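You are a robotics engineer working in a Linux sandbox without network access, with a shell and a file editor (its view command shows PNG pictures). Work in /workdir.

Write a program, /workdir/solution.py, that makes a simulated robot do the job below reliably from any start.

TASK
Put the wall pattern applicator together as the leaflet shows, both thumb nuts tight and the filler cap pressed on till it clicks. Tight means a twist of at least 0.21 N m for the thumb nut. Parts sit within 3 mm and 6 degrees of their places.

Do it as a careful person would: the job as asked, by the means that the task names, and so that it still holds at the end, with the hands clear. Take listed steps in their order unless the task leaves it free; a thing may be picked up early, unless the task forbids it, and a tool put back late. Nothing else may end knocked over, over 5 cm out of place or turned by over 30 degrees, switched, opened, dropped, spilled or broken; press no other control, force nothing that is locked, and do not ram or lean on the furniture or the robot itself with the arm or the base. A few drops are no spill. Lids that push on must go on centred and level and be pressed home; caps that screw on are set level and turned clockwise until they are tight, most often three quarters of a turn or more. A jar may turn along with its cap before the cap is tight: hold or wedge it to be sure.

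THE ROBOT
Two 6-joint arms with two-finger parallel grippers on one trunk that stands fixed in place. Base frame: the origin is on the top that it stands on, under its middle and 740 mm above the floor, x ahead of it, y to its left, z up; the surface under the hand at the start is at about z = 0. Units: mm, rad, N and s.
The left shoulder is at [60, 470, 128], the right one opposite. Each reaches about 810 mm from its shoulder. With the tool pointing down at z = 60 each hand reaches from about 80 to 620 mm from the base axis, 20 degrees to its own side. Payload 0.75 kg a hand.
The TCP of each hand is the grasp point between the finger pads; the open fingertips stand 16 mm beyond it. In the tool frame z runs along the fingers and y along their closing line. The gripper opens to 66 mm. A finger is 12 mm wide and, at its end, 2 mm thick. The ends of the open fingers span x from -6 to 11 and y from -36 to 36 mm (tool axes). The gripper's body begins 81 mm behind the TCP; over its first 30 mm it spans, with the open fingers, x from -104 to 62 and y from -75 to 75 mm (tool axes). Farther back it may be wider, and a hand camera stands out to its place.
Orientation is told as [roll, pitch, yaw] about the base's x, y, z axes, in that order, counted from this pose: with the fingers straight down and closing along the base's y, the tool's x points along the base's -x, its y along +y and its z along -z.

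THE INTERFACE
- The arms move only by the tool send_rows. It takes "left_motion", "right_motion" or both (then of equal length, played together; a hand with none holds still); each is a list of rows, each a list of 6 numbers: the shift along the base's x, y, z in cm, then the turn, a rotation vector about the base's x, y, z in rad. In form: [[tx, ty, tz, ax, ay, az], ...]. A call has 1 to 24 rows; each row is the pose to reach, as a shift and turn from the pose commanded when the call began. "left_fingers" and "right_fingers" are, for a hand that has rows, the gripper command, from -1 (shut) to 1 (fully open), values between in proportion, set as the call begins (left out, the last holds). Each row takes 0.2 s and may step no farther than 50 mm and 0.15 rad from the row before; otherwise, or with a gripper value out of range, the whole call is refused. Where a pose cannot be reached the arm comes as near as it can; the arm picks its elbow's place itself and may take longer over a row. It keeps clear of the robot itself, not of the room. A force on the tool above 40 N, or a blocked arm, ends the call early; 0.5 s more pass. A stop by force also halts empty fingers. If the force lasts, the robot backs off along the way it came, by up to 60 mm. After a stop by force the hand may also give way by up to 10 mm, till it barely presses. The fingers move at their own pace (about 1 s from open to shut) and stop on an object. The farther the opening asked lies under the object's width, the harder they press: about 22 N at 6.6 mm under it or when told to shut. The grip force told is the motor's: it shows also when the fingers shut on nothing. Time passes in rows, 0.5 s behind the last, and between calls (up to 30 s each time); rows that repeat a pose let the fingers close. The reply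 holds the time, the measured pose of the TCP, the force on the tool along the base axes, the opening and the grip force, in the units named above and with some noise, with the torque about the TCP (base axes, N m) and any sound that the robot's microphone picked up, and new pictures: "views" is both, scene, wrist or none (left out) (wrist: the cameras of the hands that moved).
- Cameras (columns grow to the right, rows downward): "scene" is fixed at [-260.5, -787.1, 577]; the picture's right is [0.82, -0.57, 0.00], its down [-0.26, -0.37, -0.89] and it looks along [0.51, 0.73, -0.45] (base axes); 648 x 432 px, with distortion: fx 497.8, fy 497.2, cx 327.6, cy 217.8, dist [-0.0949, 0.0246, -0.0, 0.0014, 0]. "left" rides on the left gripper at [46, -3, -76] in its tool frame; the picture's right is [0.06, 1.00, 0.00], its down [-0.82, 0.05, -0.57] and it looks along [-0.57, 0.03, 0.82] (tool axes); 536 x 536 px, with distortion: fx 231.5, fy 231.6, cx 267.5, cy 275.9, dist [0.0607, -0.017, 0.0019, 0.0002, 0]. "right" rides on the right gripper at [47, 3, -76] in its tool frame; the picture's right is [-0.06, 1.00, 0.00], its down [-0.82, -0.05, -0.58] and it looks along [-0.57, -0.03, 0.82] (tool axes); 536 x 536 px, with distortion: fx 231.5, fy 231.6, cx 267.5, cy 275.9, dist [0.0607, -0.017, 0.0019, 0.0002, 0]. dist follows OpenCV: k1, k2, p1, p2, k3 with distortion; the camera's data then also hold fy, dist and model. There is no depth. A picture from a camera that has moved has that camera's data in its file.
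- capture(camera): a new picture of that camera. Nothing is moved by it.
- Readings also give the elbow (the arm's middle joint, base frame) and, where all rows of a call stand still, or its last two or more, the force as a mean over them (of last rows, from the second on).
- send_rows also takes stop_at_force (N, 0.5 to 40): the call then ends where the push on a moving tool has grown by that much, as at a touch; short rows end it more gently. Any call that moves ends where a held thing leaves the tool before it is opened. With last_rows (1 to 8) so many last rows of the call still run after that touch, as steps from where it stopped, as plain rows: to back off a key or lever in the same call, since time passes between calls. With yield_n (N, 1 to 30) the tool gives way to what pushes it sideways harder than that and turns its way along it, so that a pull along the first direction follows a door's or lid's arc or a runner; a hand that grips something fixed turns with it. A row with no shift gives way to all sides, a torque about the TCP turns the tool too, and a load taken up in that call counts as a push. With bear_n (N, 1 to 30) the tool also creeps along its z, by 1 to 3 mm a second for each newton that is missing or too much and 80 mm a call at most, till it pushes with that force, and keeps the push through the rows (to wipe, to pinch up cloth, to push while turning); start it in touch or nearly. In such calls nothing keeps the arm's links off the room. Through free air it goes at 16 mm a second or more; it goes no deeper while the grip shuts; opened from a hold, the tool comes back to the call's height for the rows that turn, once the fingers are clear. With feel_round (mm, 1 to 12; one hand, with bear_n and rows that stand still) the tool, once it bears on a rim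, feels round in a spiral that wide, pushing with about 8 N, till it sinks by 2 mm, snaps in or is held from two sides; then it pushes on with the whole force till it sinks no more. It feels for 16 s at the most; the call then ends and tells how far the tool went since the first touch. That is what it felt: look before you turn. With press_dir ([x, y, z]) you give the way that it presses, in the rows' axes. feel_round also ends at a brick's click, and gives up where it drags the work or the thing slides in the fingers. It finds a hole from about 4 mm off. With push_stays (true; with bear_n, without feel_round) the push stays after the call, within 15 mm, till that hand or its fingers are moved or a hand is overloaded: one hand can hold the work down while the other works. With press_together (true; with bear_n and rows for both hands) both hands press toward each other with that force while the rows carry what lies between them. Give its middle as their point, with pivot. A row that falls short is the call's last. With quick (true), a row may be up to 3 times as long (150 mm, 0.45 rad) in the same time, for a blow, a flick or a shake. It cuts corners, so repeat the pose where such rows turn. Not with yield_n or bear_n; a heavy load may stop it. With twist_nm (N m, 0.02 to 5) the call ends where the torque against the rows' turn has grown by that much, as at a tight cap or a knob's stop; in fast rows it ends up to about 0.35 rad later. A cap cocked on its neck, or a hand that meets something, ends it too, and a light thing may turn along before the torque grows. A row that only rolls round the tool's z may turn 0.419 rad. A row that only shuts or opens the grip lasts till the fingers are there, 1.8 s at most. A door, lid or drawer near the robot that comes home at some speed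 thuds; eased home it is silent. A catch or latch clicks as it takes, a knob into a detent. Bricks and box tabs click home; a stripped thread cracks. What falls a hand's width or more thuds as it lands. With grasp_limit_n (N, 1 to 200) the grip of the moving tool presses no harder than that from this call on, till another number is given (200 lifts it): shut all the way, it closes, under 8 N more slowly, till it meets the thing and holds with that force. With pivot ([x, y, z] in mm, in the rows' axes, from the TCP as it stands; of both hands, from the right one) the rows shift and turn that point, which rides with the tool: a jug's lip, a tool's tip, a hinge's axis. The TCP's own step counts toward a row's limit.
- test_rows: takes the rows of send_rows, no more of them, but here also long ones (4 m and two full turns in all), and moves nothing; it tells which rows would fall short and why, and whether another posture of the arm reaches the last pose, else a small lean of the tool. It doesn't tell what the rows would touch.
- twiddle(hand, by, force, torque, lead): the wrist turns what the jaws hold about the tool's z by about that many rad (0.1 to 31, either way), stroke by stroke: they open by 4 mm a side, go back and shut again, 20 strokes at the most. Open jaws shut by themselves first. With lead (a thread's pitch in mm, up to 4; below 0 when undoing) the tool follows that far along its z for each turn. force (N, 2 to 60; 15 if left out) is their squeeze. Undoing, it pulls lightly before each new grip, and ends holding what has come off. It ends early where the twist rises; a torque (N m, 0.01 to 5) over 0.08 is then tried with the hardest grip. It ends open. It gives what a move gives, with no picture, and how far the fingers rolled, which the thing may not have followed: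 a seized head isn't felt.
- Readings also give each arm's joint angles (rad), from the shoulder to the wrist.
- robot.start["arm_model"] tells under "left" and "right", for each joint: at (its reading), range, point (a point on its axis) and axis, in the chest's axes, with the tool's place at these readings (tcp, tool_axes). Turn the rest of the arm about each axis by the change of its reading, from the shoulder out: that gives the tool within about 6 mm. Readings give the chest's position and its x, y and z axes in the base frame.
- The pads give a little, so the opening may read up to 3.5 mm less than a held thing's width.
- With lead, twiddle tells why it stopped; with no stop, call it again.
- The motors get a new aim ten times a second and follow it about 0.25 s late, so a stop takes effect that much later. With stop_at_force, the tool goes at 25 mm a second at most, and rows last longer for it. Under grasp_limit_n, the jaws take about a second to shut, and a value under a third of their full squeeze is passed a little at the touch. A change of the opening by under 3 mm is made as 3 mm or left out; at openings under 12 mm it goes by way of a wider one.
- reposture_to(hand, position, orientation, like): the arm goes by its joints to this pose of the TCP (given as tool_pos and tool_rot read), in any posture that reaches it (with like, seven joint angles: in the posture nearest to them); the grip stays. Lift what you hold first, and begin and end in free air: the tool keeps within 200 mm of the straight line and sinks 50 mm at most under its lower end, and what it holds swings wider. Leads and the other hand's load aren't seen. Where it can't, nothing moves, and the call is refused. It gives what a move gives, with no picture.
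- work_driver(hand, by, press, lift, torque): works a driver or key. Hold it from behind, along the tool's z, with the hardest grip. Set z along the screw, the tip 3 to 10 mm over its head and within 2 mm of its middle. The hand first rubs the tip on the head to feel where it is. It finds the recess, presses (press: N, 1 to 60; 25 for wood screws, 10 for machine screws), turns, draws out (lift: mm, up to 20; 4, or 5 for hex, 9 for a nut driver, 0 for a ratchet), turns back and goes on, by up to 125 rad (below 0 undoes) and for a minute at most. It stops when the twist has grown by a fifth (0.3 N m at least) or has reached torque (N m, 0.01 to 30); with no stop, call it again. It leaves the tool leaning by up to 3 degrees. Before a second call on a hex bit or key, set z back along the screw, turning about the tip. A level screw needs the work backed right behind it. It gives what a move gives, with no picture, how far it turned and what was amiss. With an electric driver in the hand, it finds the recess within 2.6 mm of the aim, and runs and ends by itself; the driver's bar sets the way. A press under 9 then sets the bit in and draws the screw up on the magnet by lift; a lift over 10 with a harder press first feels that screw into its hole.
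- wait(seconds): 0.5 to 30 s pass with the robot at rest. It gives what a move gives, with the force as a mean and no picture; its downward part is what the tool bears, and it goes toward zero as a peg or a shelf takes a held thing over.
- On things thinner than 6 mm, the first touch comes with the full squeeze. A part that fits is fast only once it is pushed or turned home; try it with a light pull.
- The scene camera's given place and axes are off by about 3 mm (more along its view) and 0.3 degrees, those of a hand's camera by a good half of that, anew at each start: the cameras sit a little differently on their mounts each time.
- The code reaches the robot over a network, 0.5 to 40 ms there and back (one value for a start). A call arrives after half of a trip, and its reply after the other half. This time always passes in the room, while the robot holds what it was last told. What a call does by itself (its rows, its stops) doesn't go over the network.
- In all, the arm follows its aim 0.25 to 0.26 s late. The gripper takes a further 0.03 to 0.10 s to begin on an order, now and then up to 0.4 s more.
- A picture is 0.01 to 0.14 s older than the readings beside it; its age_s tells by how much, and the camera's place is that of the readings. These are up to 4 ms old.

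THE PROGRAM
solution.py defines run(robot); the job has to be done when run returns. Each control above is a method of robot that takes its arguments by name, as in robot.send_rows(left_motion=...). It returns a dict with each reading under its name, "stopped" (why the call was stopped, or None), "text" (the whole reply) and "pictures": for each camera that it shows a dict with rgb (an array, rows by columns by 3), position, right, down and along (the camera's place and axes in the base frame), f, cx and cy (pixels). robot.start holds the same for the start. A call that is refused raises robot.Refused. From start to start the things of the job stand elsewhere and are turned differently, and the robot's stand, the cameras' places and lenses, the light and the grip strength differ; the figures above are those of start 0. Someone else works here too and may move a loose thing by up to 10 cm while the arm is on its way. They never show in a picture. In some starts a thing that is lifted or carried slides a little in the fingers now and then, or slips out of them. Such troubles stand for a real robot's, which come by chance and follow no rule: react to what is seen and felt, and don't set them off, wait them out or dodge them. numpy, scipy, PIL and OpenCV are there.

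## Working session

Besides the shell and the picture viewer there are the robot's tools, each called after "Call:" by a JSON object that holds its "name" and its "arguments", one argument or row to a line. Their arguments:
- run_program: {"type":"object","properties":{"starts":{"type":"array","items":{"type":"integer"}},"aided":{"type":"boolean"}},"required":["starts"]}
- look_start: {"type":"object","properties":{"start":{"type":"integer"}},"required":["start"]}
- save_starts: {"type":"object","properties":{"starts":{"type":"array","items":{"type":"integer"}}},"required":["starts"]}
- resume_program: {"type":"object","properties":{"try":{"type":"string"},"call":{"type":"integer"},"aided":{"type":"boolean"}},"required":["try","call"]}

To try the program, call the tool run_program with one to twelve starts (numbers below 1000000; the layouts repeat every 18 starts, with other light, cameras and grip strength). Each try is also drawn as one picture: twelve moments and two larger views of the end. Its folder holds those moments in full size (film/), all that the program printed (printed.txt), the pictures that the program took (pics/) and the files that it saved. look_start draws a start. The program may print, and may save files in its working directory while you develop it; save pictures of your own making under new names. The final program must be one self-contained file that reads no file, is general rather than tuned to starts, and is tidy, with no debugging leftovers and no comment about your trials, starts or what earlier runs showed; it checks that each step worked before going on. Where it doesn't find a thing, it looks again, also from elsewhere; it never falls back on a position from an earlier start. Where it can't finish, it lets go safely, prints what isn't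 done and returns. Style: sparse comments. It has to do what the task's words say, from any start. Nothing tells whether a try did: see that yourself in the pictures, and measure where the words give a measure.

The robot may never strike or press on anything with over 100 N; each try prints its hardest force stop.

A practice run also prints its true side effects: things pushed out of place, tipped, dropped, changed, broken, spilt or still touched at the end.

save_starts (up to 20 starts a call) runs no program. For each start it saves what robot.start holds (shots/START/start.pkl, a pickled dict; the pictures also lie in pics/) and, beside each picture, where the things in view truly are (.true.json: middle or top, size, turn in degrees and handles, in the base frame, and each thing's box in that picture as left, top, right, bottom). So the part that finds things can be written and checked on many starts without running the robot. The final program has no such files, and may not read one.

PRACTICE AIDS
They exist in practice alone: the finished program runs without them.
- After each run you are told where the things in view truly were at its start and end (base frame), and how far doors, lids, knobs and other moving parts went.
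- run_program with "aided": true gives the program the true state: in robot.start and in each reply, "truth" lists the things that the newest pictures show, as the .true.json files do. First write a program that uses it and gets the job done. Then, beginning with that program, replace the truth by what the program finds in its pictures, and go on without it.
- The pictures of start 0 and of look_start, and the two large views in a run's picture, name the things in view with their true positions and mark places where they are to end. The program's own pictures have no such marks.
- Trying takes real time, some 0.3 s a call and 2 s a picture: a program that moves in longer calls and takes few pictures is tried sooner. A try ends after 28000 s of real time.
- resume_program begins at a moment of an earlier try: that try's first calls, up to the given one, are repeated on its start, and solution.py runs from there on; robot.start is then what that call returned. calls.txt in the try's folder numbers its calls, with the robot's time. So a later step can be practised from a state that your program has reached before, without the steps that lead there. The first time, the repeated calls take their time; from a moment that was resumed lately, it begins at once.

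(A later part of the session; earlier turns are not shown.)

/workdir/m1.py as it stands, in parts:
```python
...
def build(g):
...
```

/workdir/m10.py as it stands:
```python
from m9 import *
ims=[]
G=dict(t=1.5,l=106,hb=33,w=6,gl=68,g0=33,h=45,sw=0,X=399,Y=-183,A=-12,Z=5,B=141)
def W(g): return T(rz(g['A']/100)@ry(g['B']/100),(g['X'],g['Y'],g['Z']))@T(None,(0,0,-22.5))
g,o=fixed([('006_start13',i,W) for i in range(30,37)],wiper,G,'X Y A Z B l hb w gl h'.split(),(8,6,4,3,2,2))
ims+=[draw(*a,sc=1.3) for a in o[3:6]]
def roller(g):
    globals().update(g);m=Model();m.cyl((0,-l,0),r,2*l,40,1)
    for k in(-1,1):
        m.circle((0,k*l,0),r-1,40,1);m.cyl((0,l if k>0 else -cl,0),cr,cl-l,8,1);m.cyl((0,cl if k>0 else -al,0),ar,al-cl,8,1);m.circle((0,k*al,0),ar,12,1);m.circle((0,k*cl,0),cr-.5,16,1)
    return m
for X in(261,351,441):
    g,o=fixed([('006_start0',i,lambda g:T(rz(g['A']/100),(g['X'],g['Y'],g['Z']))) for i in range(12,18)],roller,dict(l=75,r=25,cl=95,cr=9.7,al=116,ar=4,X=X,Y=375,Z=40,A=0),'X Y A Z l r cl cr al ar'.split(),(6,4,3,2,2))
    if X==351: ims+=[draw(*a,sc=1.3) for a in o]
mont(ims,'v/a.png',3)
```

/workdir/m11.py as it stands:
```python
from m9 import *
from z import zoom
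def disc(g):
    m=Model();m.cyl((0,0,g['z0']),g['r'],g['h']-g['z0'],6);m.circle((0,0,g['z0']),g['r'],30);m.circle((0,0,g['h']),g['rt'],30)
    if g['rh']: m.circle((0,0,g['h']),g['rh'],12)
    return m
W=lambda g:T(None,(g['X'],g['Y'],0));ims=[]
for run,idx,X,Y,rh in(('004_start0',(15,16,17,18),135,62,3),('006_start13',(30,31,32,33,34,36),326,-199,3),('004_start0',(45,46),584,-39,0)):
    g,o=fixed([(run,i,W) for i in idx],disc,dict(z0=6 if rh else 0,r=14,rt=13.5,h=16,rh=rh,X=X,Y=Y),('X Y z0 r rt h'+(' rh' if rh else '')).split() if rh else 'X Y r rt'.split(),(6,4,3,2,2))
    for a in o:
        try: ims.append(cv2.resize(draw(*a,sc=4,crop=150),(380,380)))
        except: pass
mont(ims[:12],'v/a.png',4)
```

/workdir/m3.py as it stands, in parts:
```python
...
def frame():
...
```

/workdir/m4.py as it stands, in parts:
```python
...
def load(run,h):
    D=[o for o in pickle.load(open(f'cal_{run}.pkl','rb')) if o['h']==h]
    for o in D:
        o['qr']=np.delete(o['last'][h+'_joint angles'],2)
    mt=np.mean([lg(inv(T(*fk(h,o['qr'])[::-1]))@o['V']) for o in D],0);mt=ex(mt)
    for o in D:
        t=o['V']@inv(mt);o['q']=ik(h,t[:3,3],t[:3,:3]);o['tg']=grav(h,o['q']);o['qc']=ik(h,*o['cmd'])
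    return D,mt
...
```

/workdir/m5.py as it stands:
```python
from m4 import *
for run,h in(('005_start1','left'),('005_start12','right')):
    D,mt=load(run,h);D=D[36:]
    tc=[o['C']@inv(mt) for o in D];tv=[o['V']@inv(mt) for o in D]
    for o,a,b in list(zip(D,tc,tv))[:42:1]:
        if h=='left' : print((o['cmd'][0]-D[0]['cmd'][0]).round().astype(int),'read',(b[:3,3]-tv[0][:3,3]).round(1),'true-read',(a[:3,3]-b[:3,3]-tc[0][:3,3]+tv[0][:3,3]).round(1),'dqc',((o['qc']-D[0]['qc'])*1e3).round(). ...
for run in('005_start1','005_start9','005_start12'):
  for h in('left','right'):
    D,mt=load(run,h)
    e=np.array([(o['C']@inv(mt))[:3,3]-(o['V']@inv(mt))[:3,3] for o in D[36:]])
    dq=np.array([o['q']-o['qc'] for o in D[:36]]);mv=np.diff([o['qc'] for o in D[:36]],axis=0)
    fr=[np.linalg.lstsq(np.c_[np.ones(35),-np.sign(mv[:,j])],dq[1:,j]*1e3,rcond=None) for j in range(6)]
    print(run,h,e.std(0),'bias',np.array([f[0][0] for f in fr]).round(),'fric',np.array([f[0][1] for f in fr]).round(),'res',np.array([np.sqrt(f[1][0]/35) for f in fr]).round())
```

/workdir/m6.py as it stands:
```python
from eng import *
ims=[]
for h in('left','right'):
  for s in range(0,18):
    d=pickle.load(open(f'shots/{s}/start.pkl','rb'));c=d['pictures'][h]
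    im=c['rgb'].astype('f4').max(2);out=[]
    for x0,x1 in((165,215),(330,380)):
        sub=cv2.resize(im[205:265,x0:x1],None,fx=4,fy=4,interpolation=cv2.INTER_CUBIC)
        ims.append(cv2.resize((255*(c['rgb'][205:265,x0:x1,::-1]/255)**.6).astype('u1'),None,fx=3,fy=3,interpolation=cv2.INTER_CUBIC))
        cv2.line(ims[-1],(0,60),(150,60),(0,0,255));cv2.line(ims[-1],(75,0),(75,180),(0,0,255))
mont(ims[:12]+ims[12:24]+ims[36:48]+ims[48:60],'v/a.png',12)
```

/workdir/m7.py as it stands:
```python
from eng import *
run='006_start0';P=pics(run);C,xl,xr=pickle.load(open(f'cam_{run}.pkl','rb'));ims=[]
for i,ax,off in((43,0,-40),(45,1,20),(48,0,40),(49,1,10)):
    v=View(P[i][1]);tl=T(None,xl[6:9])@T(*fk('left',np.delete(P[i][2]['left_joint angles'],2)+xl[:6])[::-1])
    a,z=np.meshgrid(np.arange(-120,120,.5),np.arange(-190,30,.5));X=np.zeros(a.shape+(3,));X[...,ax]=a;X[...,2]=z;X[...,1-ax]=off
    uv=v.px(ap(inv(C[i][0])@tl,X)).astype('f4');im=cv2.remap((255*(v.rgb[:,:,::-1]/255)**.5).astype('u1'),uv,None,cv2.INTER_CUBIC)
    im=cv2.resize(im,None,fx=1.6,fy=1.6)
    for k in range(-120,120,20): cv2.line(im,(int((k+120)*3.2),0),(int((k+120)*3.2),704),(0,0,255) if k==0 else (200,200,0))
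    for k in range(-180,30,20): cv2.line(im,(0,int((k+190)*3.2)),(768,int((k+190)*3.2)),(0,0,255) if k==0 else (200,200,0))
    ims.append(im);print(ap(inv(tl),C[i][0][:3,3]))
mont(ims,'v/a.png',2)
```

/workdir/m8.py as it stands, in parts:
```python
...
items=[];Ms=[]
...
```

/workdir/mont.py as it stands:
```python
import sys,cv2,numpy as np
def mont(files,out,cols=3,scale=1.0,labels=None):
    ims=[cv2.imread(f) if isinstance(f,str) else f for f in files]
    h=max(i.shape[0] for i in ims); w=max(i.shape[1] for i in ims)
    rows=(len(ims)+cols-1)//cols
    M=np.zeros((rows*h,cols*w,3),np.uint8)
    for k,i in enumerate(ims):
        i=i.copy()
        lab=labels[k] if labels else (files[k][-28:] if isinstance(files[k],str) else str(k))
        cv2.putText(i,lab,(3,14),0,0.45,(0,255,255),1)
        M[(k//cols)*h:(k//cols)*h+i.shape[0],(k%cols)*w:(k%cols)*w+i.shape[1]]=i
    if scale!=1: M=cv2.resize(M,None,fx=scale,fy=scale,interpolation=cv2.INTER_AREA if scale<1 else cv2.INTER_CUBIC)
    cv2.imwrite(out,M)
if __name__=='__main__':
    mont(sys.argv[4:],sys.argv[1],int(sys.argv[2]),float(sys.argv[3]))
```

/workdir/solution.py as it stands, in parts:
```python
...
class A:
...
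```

View /workdir/v/a.png

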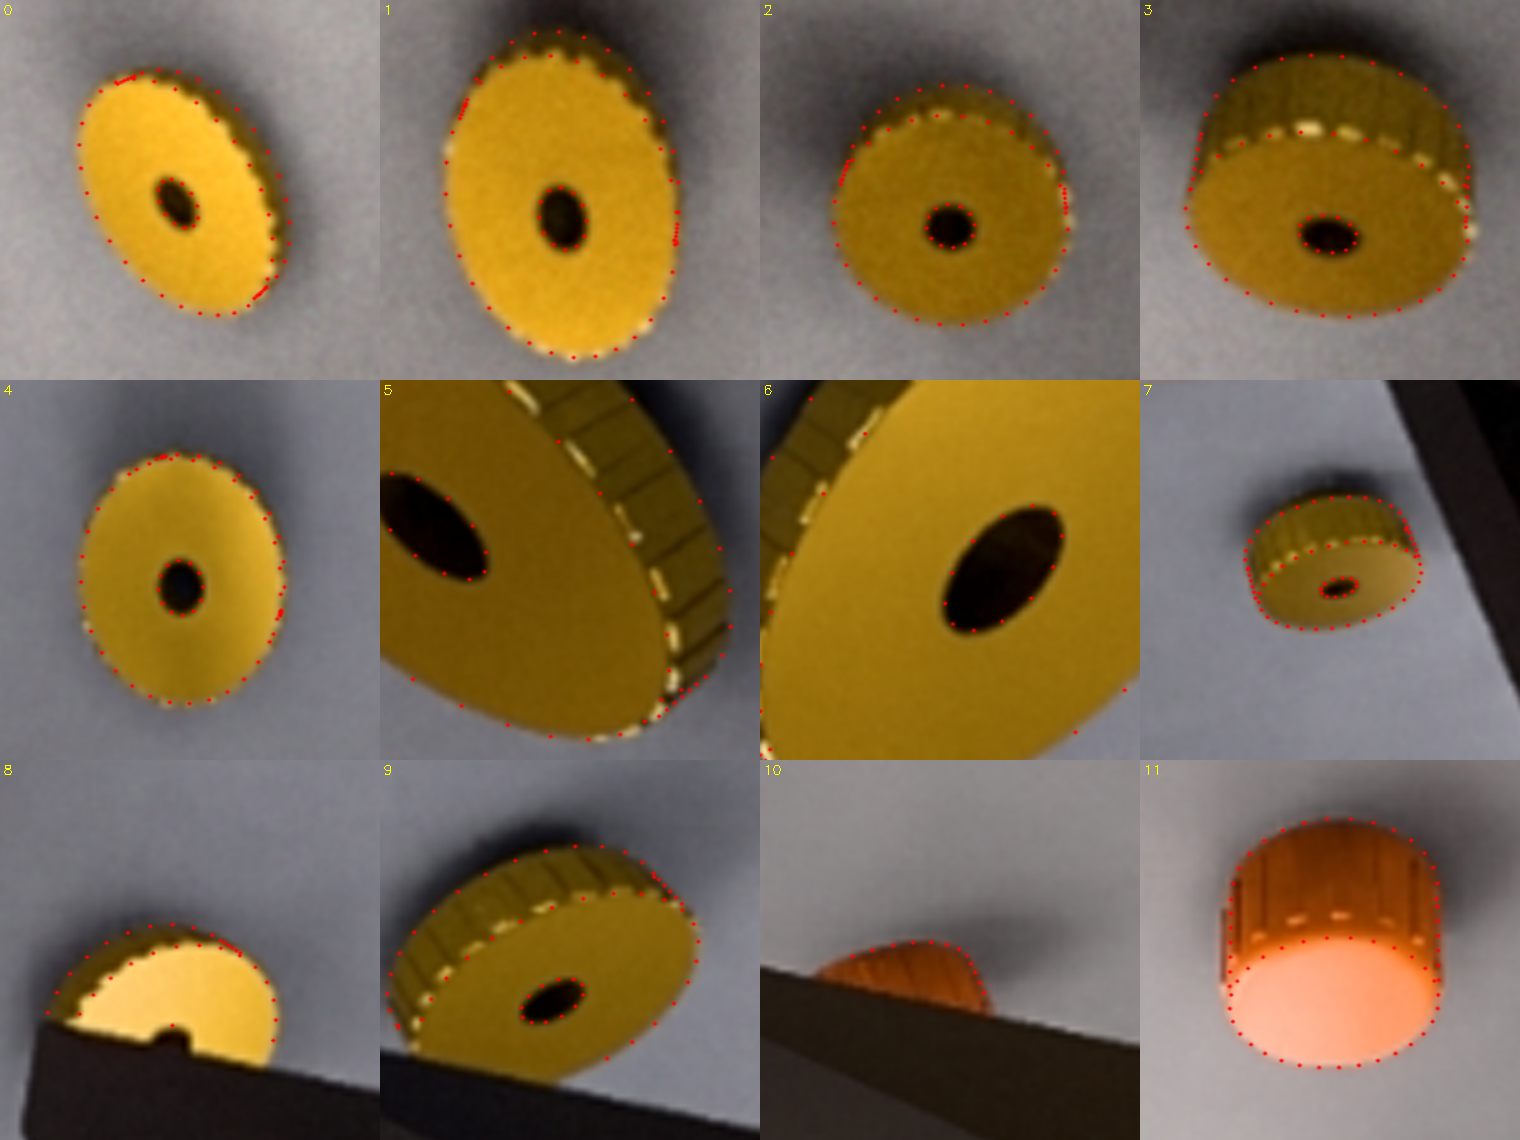

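```bash
cd /workdir && mkdir -p old && mv m0.py m1.py m1.pkl m2.py m4.py m5.py m6.py m7.py m8.py m10.py m11.py cal_*.pkl old/
mkdir -p p && cat > p/0_base.py <<'E'
"""Assembles the wall pattern applicator with two arms and their wrist cameras.

Lengths are in mm, angles in rad, poses are 4x4 matrices in the base frame.
"""
import itertools
import math

import cv2
import numpy as np
from scipy.optimize import least_squares
from scipy.spatial.transform import Rotation

X, Y, Z = np.eye(3)
DEG = math.pi / 180
norm = np.linalg.norm


class Trouble(Exception):
    """A step did not work out."""


# ---------------------------------------------------------------- poses

def shift(x=0.0, y=0.0, z=0.0):
    M = np.eye(4)
    M[:3, 3] = x, y, z
    return M


def turn(vector):
    M = np.eye(4)
    M[:3, :3] = cv2.Rodrigues(np.array(vector, float))[0]
    return M


def exp(d):
    M = turn(d[3:])
    M[:3, 3] = d[:3]
    return M


def log(M):
    return np.r_[M[:3, 3], Rotation.from_matrix(M[:3, :3]).as_rotvec()]


def inv(M):
    N = np.eye(4)
    N[:3, :3] = M[:3, :3].T
    N[:3, 3] = -M[:3, 3] @ M[:3, :3]
    return N


def apply(M, points):
    return np.asarray(points, float) @ M[:3, :3].T + M[:3, 3]


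def placed(M, point):
    """The orientation of M at another point."""
    N = M.copy()
    N[:3, 3] = point
    return N


def apart(A, B):
    """Distance and angle between two poses."""
    cos = (np.sum(A[:3, :3] * B[:3, :3]) - 1) / 2
    return norm(A[:3, 3] - B[:3, 3]), math.acos(min(1, max(-1, cos)))


DOWN = turn(math.pi * Y)


# ---------------------------------------------------------------- kinematics

SIDE = {"left": -1, "right": 1}
UPPER, FORE, HAND = math.hypot(59.5, 300), 300.0, 199.8
CRANK = math.atan2(59.5, 300)
LOW = np.array([-3.0, -1.75, 0.33, -2.9, 0.25, -2.97])
HIGH = np.array([3.0, 1.2, 3.03, 2.9, 2.15, 2.97])
FRICTION = np.array([3.5, 8.0, 6.5, 4.0, 2.5, 4.0]) * 1e-3  # half of each joint's dead band


def shoulder(side):
    return np.array([60.0, -470.0 * SIDE[side], 128.0])


def forward(side, q):
    s = SIDE[side]
    return (shift(*shoulder(side)) @ turn(s * q[0] * Z) @ turn(q[1] * Y) @ shift(59.5, 0, 300)
            @ turn(q[2] * Y) @ shift(z=FORE) @ turn(s * q[3] * Z) @ turn(q[4] * Y)
            @ turn(s * q[5] * Z) @ shift(z=HAND))


def inverse(side, M):
    s = SIDE[side]
    x, y, z = M[:3, 3] - HAND * M[:3, 2] - shoulder(side)
    cos = (x * x + y * y + z * z - UPPER ** 2 - FORE ** 2) / (2 * UPPER * FORE)
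    if abs(cos) > 1:
        return None
    bend, waist = math.acos(cos), math.atan2(y, x)
    lift = math.atan2(math.hypot(x, y), z) - math.atan2(FORE * math.sin(bend), UPPER + FORE * cos)
    ca, sa, cb, sb = math.cos(waist), math.sin(waist), math.cos(lift + bend), math.sin(lift + bend)
    W = np.array([[ca * cb, sa * cb, -sb], [-sa, ca, 0], [ca * sb, sa * sb, cb]]) @ M[:3, :3]
    return np.array([s * waist, lift - CRANK, bend + CRANK, s * math.atan2(W[1, 2], W[0, 2]),
                     math.acos(min(1, max(-1, W[2, 2]))), s * math.atan2(W[2, 1], -W[2, 0])])
E
cat > p/1_arm.py <<'E'


# ---------------------------------------------------------------- one arm

class Arm:
    """Moves one arm by its true, calibrated tool pose, making up for the joints' friction."""

    def __init__(self, robot, side):
        self.robot, self.side = robot, side
        self.read(robot.start)
        self.aim = self.q.copy()
        self.fix = np.zeros(15)  # joint offsets, base shift, flange error
        self.sightings = []
        self.given_mount = inv(forward(side, self.q)) @ camera_pose(robot.start["pictures"][side])
        self.mount = self.given_mount
        self.load = None
        self.text = ""

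    def read(self, reply):
        side = self.side
        M = shift(*reply[side + "_tool_pos"])
        M[:3, :3] = Rotation.from_euler("xyz", reply[side + "_tool_rot"]).as_matrix()
        coarse = np.delete(reply[side + "_joint angles"], 2)
        fine = inverse(side, M @ DOWN)
        self.q = fine if fine is not None and np.abs(fine - coarse).max() < 0.02 else coarse
        self.width = reply[side + "_gripper_width"]
        self.squeeze = reply[side + "_gripper_force"]
        self.force = np.array(reply[side + "_contact_force"])
        self.stopped, self.text = reply["stopped"], reply["text"]

    def tool(self, q=None, fix=None):
        q = self.q if q is None else q
        fix = self.fix if fix is None else fix
        return shift(*fix[6:9]) @ forward(self.side, q + fix[:6]) @ exp(fix[9:])

    def solve(self, M, slack=0.0):
        """Joint readings that put the tool at M, or None."""
        q = inverse(self.side, shift(*-self.fix[6:9]) @ M @ inv(exp(self.fix[9:])))
        if q is None:
            return None
        q -= self.fix[:6]
        return q if (q > LOW - slack).all() and (q < HIGH + slack).all() else None

    def rows(self, aims):
        start = forward(self.side, self.aim)
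        rows = []
        for aim in aims:
            M = forward(self.side, aim)
            rows.append([*(M[:3, 3] - start[:3, 3]) / 10, *log(M @ inv(start))[3:]])
        return rows

    def send(self, rows, opening=None, **options):
        options[self.side + "_motion"] = [[float(v) for v in row] for row in rows]
        if opening is not None:
            options[self.side + "_fingers"] = float(np.clip(opening / 33 - 1, -1, 1))
        self.read(self.robot.send_rows(**options))

    def follow(self, path, pressing=False, **options):
        """Runs through joint vectors, one a row, each joint's aim leading it by its friction."""
        start = mark = self.q
        way = np.zeros(6)
        lead = np.clip(self.aim - self.q, -FRICTION, FRICTION)
        aims = []
        for q in path:
            moved = np.abs(q - mark) > 2e-4
            way = np.where(moved, np.sign(q - mark), way)
            mark = np.where(moved, q, mark)
            lead = np.where(moved, way * FRICTION, lead)
            aims.append(q + lead)
        for k in range(0, len(aims), 24):
            self.send(self.rows(aims[k:k + 24]), **options)
            self.aim = aims[k:k + 24][-1]
            if self.stopped:
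                self.aim = self.q.copy()
                return False
        if not pressing:
            slid = (way != 0) & ((way * (self.q - start) > 3e-4) | (np.abs(np.array(path) - start).max(0) > 0.02))
            self.aim = self.q + np.where(slid, lead, np.clip(self.aim - self.q, -FRICTION, FRICTION))
        return True

    def paced(self, way, step):
        """Samples way(0..1) into rows of at most step mm that ease out at the end."""
        ts = np.linspace(0, 1, 13)
        poses = [self.tool(way(t)) for t in ts]
        gaps = [apart(a, b) for a, b in zip(poses, poses[1:])]
        run = np.r_[0, np.cumsum([max(d / step, a / 0.1) + 1e-9 for d, a in gaps])]
        ease = min(0.7, run[-1] / 2)
        marks = np.linspace(0, run[-1] - ease, math.ceil(run[-1] - ease) + 1)[1:]
        return [way(t) for t in np.interp([*marks, run[-1] - 0.3 * ease, run[-1], run[-1]], run, ts)]

    def straight(self, goal, step=30):
        start = self.tool()
        twist = log(goal @ inv(start))[3:]

        def way(t):
            q = self.solve(placed(turn(t * twist) @ start, (1 - t) * start[:3, 3] + t * goal[:3, 3]), 0.07)
            if q is None:
                raise Trouble("out of reach")
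            return q
        return self.paced(way, step)

    def line(self, goal, step=30, **options):
        return self.follow(self.straight(goal, step), **options)

    def swing(self, q, **options):
        start = self.q
        return self.follow(self.paced(lambda t: start + t * (q - start), 36), **options)

    def settle(self, goal, within=0.4, tries=4, step=15):
        """Goes to the goal and corrects until the readings agree with it."""
        for _ in range(tries):
            distance, angle = apart(self.tool(), goal)
            if distance < within and angle < within / 60:
                return True
            if not self.line(goal, step):
                return False
        return apart(self.tool(), goal)[0] < 2 * within

    def grip(self, opening, rows=1, **options):
        self.send([[0] * 6] * rows, opening, **options)

    def look(self):
        picture = self.robot.capture(camera=self.side)["pictures"][self.side]
        return View(self, picture)
E
cat > p/2_view.py <<'E'


def camera_pose(picture):
    u, _, v = np.linalg.svd(np.array([picture["right"], picture["down"], picture["along"]]).T)
    M = shift(*picture["position"])
    M[:3, :3] = u @ v
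    return M


class View:
    def __init__(self, arm, picture):
        self.arm=arm;self.picture=picture
E
cat > dev0.py <<'E'


import pickle
np.set_printoptions(precision=2, suppress=True, linewidth=170)
class Tap:
    """records every call"""
    def __init__(s, robot):
        s.r = robot; s.start = robot.start; s.Refused = robot.Refused; s.calls = [('start', {}, s.strip(robot.start))]
    def strip(s, d):
        d = dict(d)
        if d.get('pictures'): d['pictures'] = {k: {**v, 'rgb': cv2.imencode('.png', v['rgb'])[1]} for k, v in d['pictures'].items()}
        return d
    def __getattr__(s, name):
        def f(**kw):
            r = getattr(s.r, name)(**kw); s.calls.append((name, kw, s.strip(r))); return r
        return f
    def save(s, extra=None): pickle.dump((s.calls, extra), open('log.pkl', 'wb'))
E
cat > dev_a.py <<'E'
def heading(arm, point):
    d = np.asarray(point)[:2] - shoulder(arm.side)[:2]
    return math.atan2(d[1], d[0])
def outward(azimuth, tilt=0., lean=0., spin=0.):
    return turn(azimuth * Z) @ turn(-tilt * Y) @ turn(lean * X) @ turn(spin * Z) @ DOWN
def polar(arm, az, r, z, tilt=0.):
    a = SIDE[arm.side] * az * DEG
    return placed(outward(a, tilt * DEG), shoulder(arm.side) * [1, 1, 0] + [r * math.cos(a), r * math.sin(a), z])
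def run(robot):
    robot = Tap(robot); arms = [Arm(robot, s) for s in SIDE]; rng = np.random.default_rng(1); out = []
    F = [np.array(t['centre']) * [1, 1, 0] + [-72, 0, 56] for t in robot.start['truth'] if t['name'] == 'applicator frame'][0]
    try:
        for a in arms: a.line(placed(a.tool(), [*a.tool()[:2, 3], max(a.tool()[2, 3], 270)])) if a.solve(placed(a.tool(), [*a.tool()[:2, 3], 270])) is not None else None
        for a in arms: a.swing(a.solve(polar(a, -25, 210, 300)))
        for a in arms:
            for az, r, t in [(10, 230, 0), (70, 230, 0), (72, 400, 0), (72, 450, 25), (36, 450, 25), (36, 400, 0), (0, 400, 0), (0, 450, 25)]:
                a.swing(a.solve(polar(a, az, r, 300, t))); a.look()
            for tilt, lean, spin, dist in [(10, 0, 0, 330), (15, -18, -50, 250), (0, 10, -100, 240), (35, 0, -20, 260), (15, 18, 50, 250), (0, -10, 100, 240), (20, 0, 150, 240)]:
                for more in range(0, 50, 5):
                    R = outward(heading(a, F), (tilt + more) * DEG, lean * DEG, spin * DEG)
                    M = placed(R, F - R[:3, :3] @ (a.mount[:3, 3] + dist * np.array([-.15, 0, .99])))
                    q = a.solve(M)
                    if q is not None: break
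                a.swing(q); a.look()
            if a.side == 'right':
                M0 = polar(a, 40, 450, 150, 10); a.swing(a.solve(M0))
                for k in range(10):
                    M = shift(*rng.normal(size=3) * [1, 3, 15][k % 3]) @ M0; e = []
                    for i in range(3):
                        a.line(M, 15); e.append((a.q - a.solve(M), log(inv(M) @ a.tool())))
                    a.grip(None, 4); e.append((a.q - a.solve(M), log(inv(M) @ a.tool()))); out.append(e)
            a.swing(a.solve(polar(a, -25, 210, 300)))
    finally: robot.save(out)
E
cat > build.py <<'E'
import sys,glob
s=''.join(open(f).read() for f in sorted(glob.glob('p/*.py')))
open('src.py','w').write(s)
for f in sys.argv[1:]: s+=open(f).read()
open('solution.py','w').write(s)
compile(s,'solution.py','exec')
E
python3 build.py dev0.py dev_a.py && python3 -c "
from src import *
import pickle
class R: pass
for s in range(18):
    r=R();r.start=pickle.load(open(f'shots/{s}/start.pkl','rb'))
    o=[]
    for h in SIDE:
        a=Arm(r,h);o+=[np.abs(a.q-np.delete(r.start[h+'_joint angles'],2)).max().round(4),a.tool()[:3,3].round(),a.q[2].round(2)]
    print(s,*o,r.start['chest position'])
"
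```

```text
0 0.0015 [348.  58. 226.] 0.68 0.0029 [ 356. -294.  259.] 1.51 [-0.0, -0.1, 128.1]
1 0.0014 [287.  25. 227.] 0.71 0.0023 [ 325. -264.  278.] 1.47 [0.1, -0.1, 128.2]
2 0.0147 [287.   1. 227.] 0.32 0.0011 [ 313. -278.  331.] 1.3 [-0.0, 0.1, 128.1]
3 0.002 [347.  64. 227.] 0.74 0.0015 [ 272. -227.  312.] 1.37 [-0.1, 0.0, 128.0]
4 0.0014 [337. 105. 228.] 1.05 0.0011 [ 334. -251.  230.] 1.58 [0.1, -0.0, 128.1]
5 0.0022 [312. 166. 268.] 1.25 0.0013 [ 319. -150.  266.] 1.17 [-0.1, -0.0, 128.1]
6 0.001 [331. 125. 258.] 1.04 0.0016 [ 313. -164.  279.] 1.19 [0.2, 0.2, 127.9]
7 0.0013 [349. 231. 229.] 1.49 0.0021 [278. -76. 260.] 0.96 [0.0, 0.1, 128.0]
8 0.0016 [280.  70. 271.] 0.84 0.0012 [ 293. -199.  292.] 1.32 [0.1, -0.0, 128.0]
9 0.0 [287.  -1. 228.] 0.23 0.0023 [ 336. -413.  269.] 1.69 [-0.0, 0.2, 128.0]
10 0.009 [350.  41. 226.] 0.43 0.0012 [ 407. -330.  229.] 1.49 [-0.0, -0.0, 128.0]
11 0.0012 [311. 169. 229.] 1.41 0.003 [338. -98. 228.] 1.01 [-0.0, 0.0, 128.0]
12 0.0018 [327. 134. 229.] 1.23 0.0023 [ 364. -204.  229.] 1.36 [0.1, 0.2, 128.0]
13 0.0019 [340.  94. 227.] 0.98 0.0023 [ 356. -217.  229.] 1.42 [-0.2, -0.0, 128.0]
14 0.0158 [351.  36. 226.] 0.28 0.0015 [ 272. -226.  314.] 1.36 [-0.1, -0.0, 128.0]
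15 0.0017 [346.  66. 227.] 0.76 0.0016 [ 356. -217.  229.] 1.42 [0.1, -0.1, 128.1]
16 0.0021 [298. 191. 303.] 1.23 0.0019 [277. -77. 257.] 0.98 [0.1, 0.0, 128.0]
17 0.0 [351.  35. 224.] 0.22 0.0014 [ 373. -272.  229.] 1.51 [0.0, 0.0, 128.0]
```

```bash
cd /workdir && sed -i '/for a in arms: a.line(placed/d' dev_a.py && python3 build.py dev0.py dev_a.py
```

```text
(no output)
```

Call:
{"name": "run_program", "arguments": {
  "starts": [0,9],
  "aided": true
}}

```text
start 0: the program ran to its end; ended at 161 s after 106 calls; force stops 0; side effects: none; picture: runs/007_start0/film.png
truly, at the start (base frame, mm): bearing block middle [219.0, -264.0, 13.0], turned 48.0 degrees; bearing block middle [549.0, -219.0, 13.0], turned -92.0 degrees; bearing block middle [115.0, -191.0, 13.0], turned -117.0 degrees; bearing block middle [62.0, -175.0, 13.0], turned -22.0 degrees; bearing block middle [322.0, -322.0, 13.0], turned -143.0 degrees; bearing block middle [384.0, -97.0, 13.0], turned -116.0 degrees; pattern roller middle [351.0, 375.0, 40.0], turned -90.0 degrees; sponge roller middle [441.0, 375.0, 40.0], turned -90.0 degrees; scoop roller middle [261.0, 375.0, 40.0], turned -90.0 degrees; keeper bar middle [436.0, -403.0, 5.0], turned 70.0 degrees; keeper bar middle [299.0, -157.0, 5.0], turned -165.0 degrees; paint wiper middle [461.0, -210.0, 28.0], turned -90.0 degrees; thumb nut middle [610.0, -180.0, 8.0], turned 58.0 degrees; thumb nut middle [135.0, 62.0, 8.0], turned 88.0 degrees; filler cap middle [584.0, -39.0, 8.0], turned -50.0 degrees; applicator frame middle [387.0, 80.0, 48.0], turned -90.0 degrees
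truly, at the end (base frame, mm): bearing block middle [219.0, -264.0, 13.0], turned 48.0 degrees; bearing block middle [549.0, -219.0, 13.0], turned -92.0 degrees; bearing block middle [115.0, -191.0, 13.0], turned -117.0 degrees; bearing block middle [62.0, -175.0, 13.0], turned -22.0 degrees; bearing block middle [322.0, -322.0, 13.0], turned -143.0 degrees; bearing block middle [384.0, -97.0, 13.0], turned -116.0 degrees; pattern roller middle [351.0, 375.0, 40.0], turned -90.0 degrees; sponge roller middle [441.0, 375.0, 40.0], turned -90.0 degrees; scoop roller middle [261.0, 375.0, 40.0], turned -90.0 degrees; keeper bar middle [436.0, -403.0, 5.0], turned 70.0 degrees; keeper bar middle [299.0, -157.0, 5.0], turned -165.0 degrees; paint wiper middle [461.0, -210.0, 28.0], turned -90.0 degrees; thumb nut middle [610.0, -180.0, 8.0], turned 58.0 degrees; thumb nut middle [135.0, 62.0, 8.0], turned 88.0 degrees; filler cap middle [584.0, -39.0, 8.0], turned -50.0 degrees; concealed hinge middle [282.0, -587.0, 26.0], turned -90.0 degrees

start 9: the program ran to its end; ended at 163 s after 106 calls; force stops 0; side effects: none; picture: runs/007_start9/film.png
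truly, at the start (base frame, mm): bearing block middle [83.0, -38.0, 13.0], turned -145.0 degrees; bearing block middle [329.0, -416.0, 13.0], turned 113.0 degrees; bearing block middle [4.0, -313.0, 13.0], turned -132.0 degrees; bearing block middle [202.0, -244.0, 13.0], turned 3.0 degrees; bearing block middle [130.0, -44.0, 13.0], turned 37.0 degrees; bearing block middle [104.0, -86.0, 13.0], turned -11.0 degrees; pattern roller middle [301.0, 225.0, 40.0], turned -90.0 degrees; sponge roller middle [391.0, 225.0, 40.0], turned -90.0 degrees; scoop roller middle [211.0, 225.0, 40.0], turned -90.0 degrees; keeper bar middle [60.0, -261.0, 5.0], turned 77.0 degrees; keeper bar middle [349.0, -511.0, 5.0], turned -6.0 degrees; paint wiper middle [478.0, -314.0, 5.0], turned 98.0 degrees; thumb nut middle [331.0, -259.0, 8.0], turned -84.0 degrees; thumb nut middle [252.0, -409.0, 8.0], turned -74.0 degrees; filler cap middle [279.0, -288.0, 8.0], turned 69.0 degrees; applicator frame middle [337.0, -70.0, 48.0], turned -90.0 degrees
truly, at the end (base frame, mm): bearing block middle [83.0, -38.0, 13.0], turned -145.0 degrees; bearing block middle [329.0, -416.0, 13.0], turned 113.0 degrees; bearing block middle [4.0, -313.0, 13.0], turned -132.0 degrees; bearing block middle [202.0, -244.0, 13.0], turned 3.0 degrees; bearing block middle [130.0, -44.0, 13.0], turned 37.0 degrees; bearing block middle [104.0, -86.0, 13.0], turned -11.0 degrees; pattern roller middle [301.0, 225.0, 40.0], turned -90.0 degrees; sponge roller middle [391.0, 225.0, 40.0], turned -90.0 degrees; scoop roller middle [211.0, 225.0, 40.0], turned -90.0 degrees; keeper bar middle [60.0, -261.0, 5.0], turned 77.0 degrees; keeper bar middle [349.0, -511.0, 5.0], turned -6.0 degrees; paint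 wiper middle [478.0, -314.0, 5.0], turned 98.0 degrees; thumb nut middle [331.0, -259.0, 8.0], turned -84.0 degrees; thumb nut middle [252.0, -409.0, 8.0], turned -74.0 degrees; filler cap middle [279.0, -288.0, 8.0], turned 69.0 degrees; concealed hinge middle [232.0, -643.0, 26.0], turned -90.0 degrees
```

```bash
cd /workdir && cat > rl.py <<'E'
import pickle,cv2,numpy as np,glob
from mont import mont
np.set_printoptions(precision=2,suppress=True,linewidth=190)
def load(run):
    calls,extra=pickle.load(open(glob.glob(f'runs/{run}/log.pkl')[0],'rb'))
    for c in calls:
        for p in (c[2].get('pictures') or {}).values(): p['rgb']=cv2.imdecode(p['rgb'],1)
    return calls,extra
def pictures(calls): return [(i,c[1]['camera'],c[2]['pictures'][c[1]['camera']]) for i,c in enumerate(calls) if c[0]=='capture']
E
python3 -c "
from rl import *
for r in('007_start0','007_start9'):
    c,e=load(r)
    for k in e: print(' | '.join(str(x[1][:3].round(1)) for x in k),(k[0][0]*1e3).round(1),(k[1][0]*1e3).round(1))
P=pictures(c);mont([p[2]['rgb'][:400,:,::-1] for p in P[:8]+P[15:23]],'v/a.png',4,.9)
print(c[5][2]['text'])
"
```

```text
[0.4 1.8 1. ] | [-0.1 -1.6 -1.3] | [0.6 0.4 0.1] | [0.7 0.4 0.3] [ 1.4  0.4  2.9  5.9 -2.8  6.2] [-0.8 -2.1 -1.1 -6.7  1.8 -2.1]
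[-0.4 -2.4  1.1] | [-0.3  1.2 -0.4] | [ 0.9 -0.9 -1.5] | [ 0.7 -0.8 -1.6] [-3.6  4.7 -3.6 -4.3  2.4 -3.8] [ 0.8 -3.1  3.4  4.4 -5.9  3.2]
[0.2 0.6 0.4] | [-1.6 -0.9 -0.5] | [0.  1.5 0.2] | [0.2 1.6 0.1] [-1.3  0.9  0.1  6.5  0.3  3.5] [-1.5  1.1 -3.4 -1.3 -3.2 -4.8]
[-0.2  2.4 -1.3] | [ 0.8 -0.6 -0.6] | [-0.8 -0.6  0.1] | [-0.5 -0.6  0.1] [ 4.4 -4.3  2.1  2.1 -3.3 -0.2] [-0.9  0.7 -3.3 -1.3  9.1 -4.2]
[ 0.5 -0.6  2.8] | [ 0.3 -0.9 -0.8] | [-0.7 -1.2 -0. ] | [-0.6 -1.1 -0. ] [ -1.6   1.2   8.3   0.7 -10.9  -3.7] [-2.4  1.3 -5.1  1.2  9.3 -6.6]
[ 0.8  4.3 -1.8] | [-0.3 -0.9  0.4] | [-0.9  0.   0.5] | [-0.8  0.1  0.5] [ 6.6 -7.   5.1  6.7 -1.5  2.1] [-1.6  2.3 -2.4 -0.6  1.6 -8.1]
[-0.  -3.2  1.4] | [-0.1  1.   0.4] | [ 1.3 -0.8 -0.3] | [ 1.4 -0.7 -0.4] [-4.   7.1 -6.3 -7.7  7.7  4. ] [-0.1  1.2 -0.3  5.8 -0.3 -4.1]
[-0.3  0.6 -1.9] | [-0.7 -0.8 -0.8] | [-0.4  1.2  1. ] | [-0.3  1.3  1. ] [-0.6 -4.6  0.9  4.8 -1.7  0.7] [-0.2  0.9 -4.2 -3.7  2.8 -7.6]
[-0.5  0.3 -0.4] | [ 0.2 -0.3 -1.3] | [ 1.3  0.8 -1.1] | [ 1.5  1.7 -0.6] [ 0.3  1.8 -4.3  0.9  4.  -4.9] [-0.5 -5.7  3.7 -0.6 -3.4  2.9]
[0.3 0.7 2.7] | [-1.   1.8  2.4] | [ 0.8 -2.  -0.5] | [ 0.9 -2.1 -0.5] [ 3.2  9.  -4.7 -4.   6.2 -6.1] [ 2.7  6.9 -2.5  3.1 -3.  -0.4]
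[-0.1  0.7  1.8] | [-0.4 -0.5 -1.4] | [0.1 0.1 1. ] | [0.2 0.5 1. ] [-1.6  1.6  3.8  7.8 -6.9 -4.4] [-1.3  3.  -9.8  0.6 12.4 -3.4]
[1.5 0.4 0.4] | [-0.4 -0.4 -0.9] | [-0.8  0.8 -0.8] | [-0.6  1.3  0.3] [-0.7 -3.1  6.4  4.  -1.8  5.8] [ 1.4 -0.7 -2.1 -5.8  1.4 -1.3]
[ 0.2 -0.6 -0.2] | [-0.2  1.1 -0.4] | [-0.  -0.7 -0.4] | [ 0.  -0.8 -0.4] [-0.4  0.2 -1.  -2.2  2.3  1.5] [ 0.  -0.  -1.4  5.7  0.8 -3.9]
[-0.5 -0.9  0.7] | [ 0.6 -1.4  1.4] | [0.  1.9 1. ] | [0.  2.  0.9] [ -3.4  -2.    6.    3.3 -11.4  -1.5] [-1.8  6.3 -5.2 -2.9  9.4 -0.6]
[-0.5 -0.5 -1.5] | [ 0.5  0.8 -1.4] | [ 0.2 -0.3  0.8] | [-0.1 -0.4  0.7] [ 1.2 -5.   2.7 -5.7 -5.1  3.5] [ 0.8 -5.5  3.9  2.5 -1.9  2.9]
[ 0.3  1.9 -0.3] | [-1.3 -0.4  1. ] | [ 0.1 -0.9 -1.4] | [-0.1 -0.9 -1.7] [ 2.3 -0.4 -0.6  4.6  2.6 -3.2] [  0.4   0.8   2.2  -3.1 -10.5   6.7]
[-0.5 -0.8  2.1] | [2.8 1.4 0.9] | [-1.5 -0.7 -2. ] | [-1.8 -0.8 -2. ] [ 1.2  5.  -0.5 -7.4 -3.   2.2] [ 1.2 -3.6  9.1  4.8  1.   1.5]
[ 0.  -0.7 -0.2] | [-0.5  1.   1. ] | [-0.2 -1.1 -0.9] | [-0.4 -1.1 -1.2] [-0.6  0.1 -0.8 -2.   1.3  0.2] [ 0.1  1.9  0.6  4.7 -4.   1.5]
[-0.4  0.  -1.1] | [-0.3 -0.2  0.6] | [2.  1.  0.5] | [1.7 0.9 0.4] [-3.   0.6 -4.8  6.8  5.7 -3.7] [ 1.3 -1.4  4.5 -4.1 -8.5  5.1]
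[-1.2  0.1  0.8] | [-0.4 -0.4  1. ] | [-0.  -0.7  0.2] | [-0.3 -0.7 -0.1] [ 0.9  6.8 -8.  -1.4  4.7 -9.3] [-1.1  1.5  1.1  0.5 -4.1  8.7]
t: 12.6
left_tool_pos: [139.3, 254.3, 295.4]
left_tool_rot: [-0.004, 0.014, -1.215]
left_contact_force: [0.3, -0.1, -0.2]
left_moment: [0.0, -0.02, 0.01]
left_gripper_width: 66.1
left_gripper_force: 0.2
left_joint angles: [1.216, -0.391, 0.0, 1.737, 0.003, 1.812, 0.0]
left_elbow: [39.1, 525.9, 428.1]
right_tool_pos: [248.8, -556.9, 301.6]
right_tool_rot: [0.009, -0.003, -0.433]
right_contact_force: [1.7, 0.1, 1.4]
right_moment: [-0.03, -0.03, -0.03]
right_gripper_width: 66.1
right_gripper_force: 0.1
right_joint angles: [-0.44, -0.468, 0.0, 1.773, 0.01, 1.833, -0.005]
right_elbow: [-13.9, -434.9, 422.8]
left joints allow a turn about the tool's z of: [2.967, -2.967]
chest position: [-0.0, 0.2, 128.0]
chest axes: [[1.0, 0.0, 0.0], [0.0, 1.0, 0.0], [0.0, 0.0, 1.0]]
```

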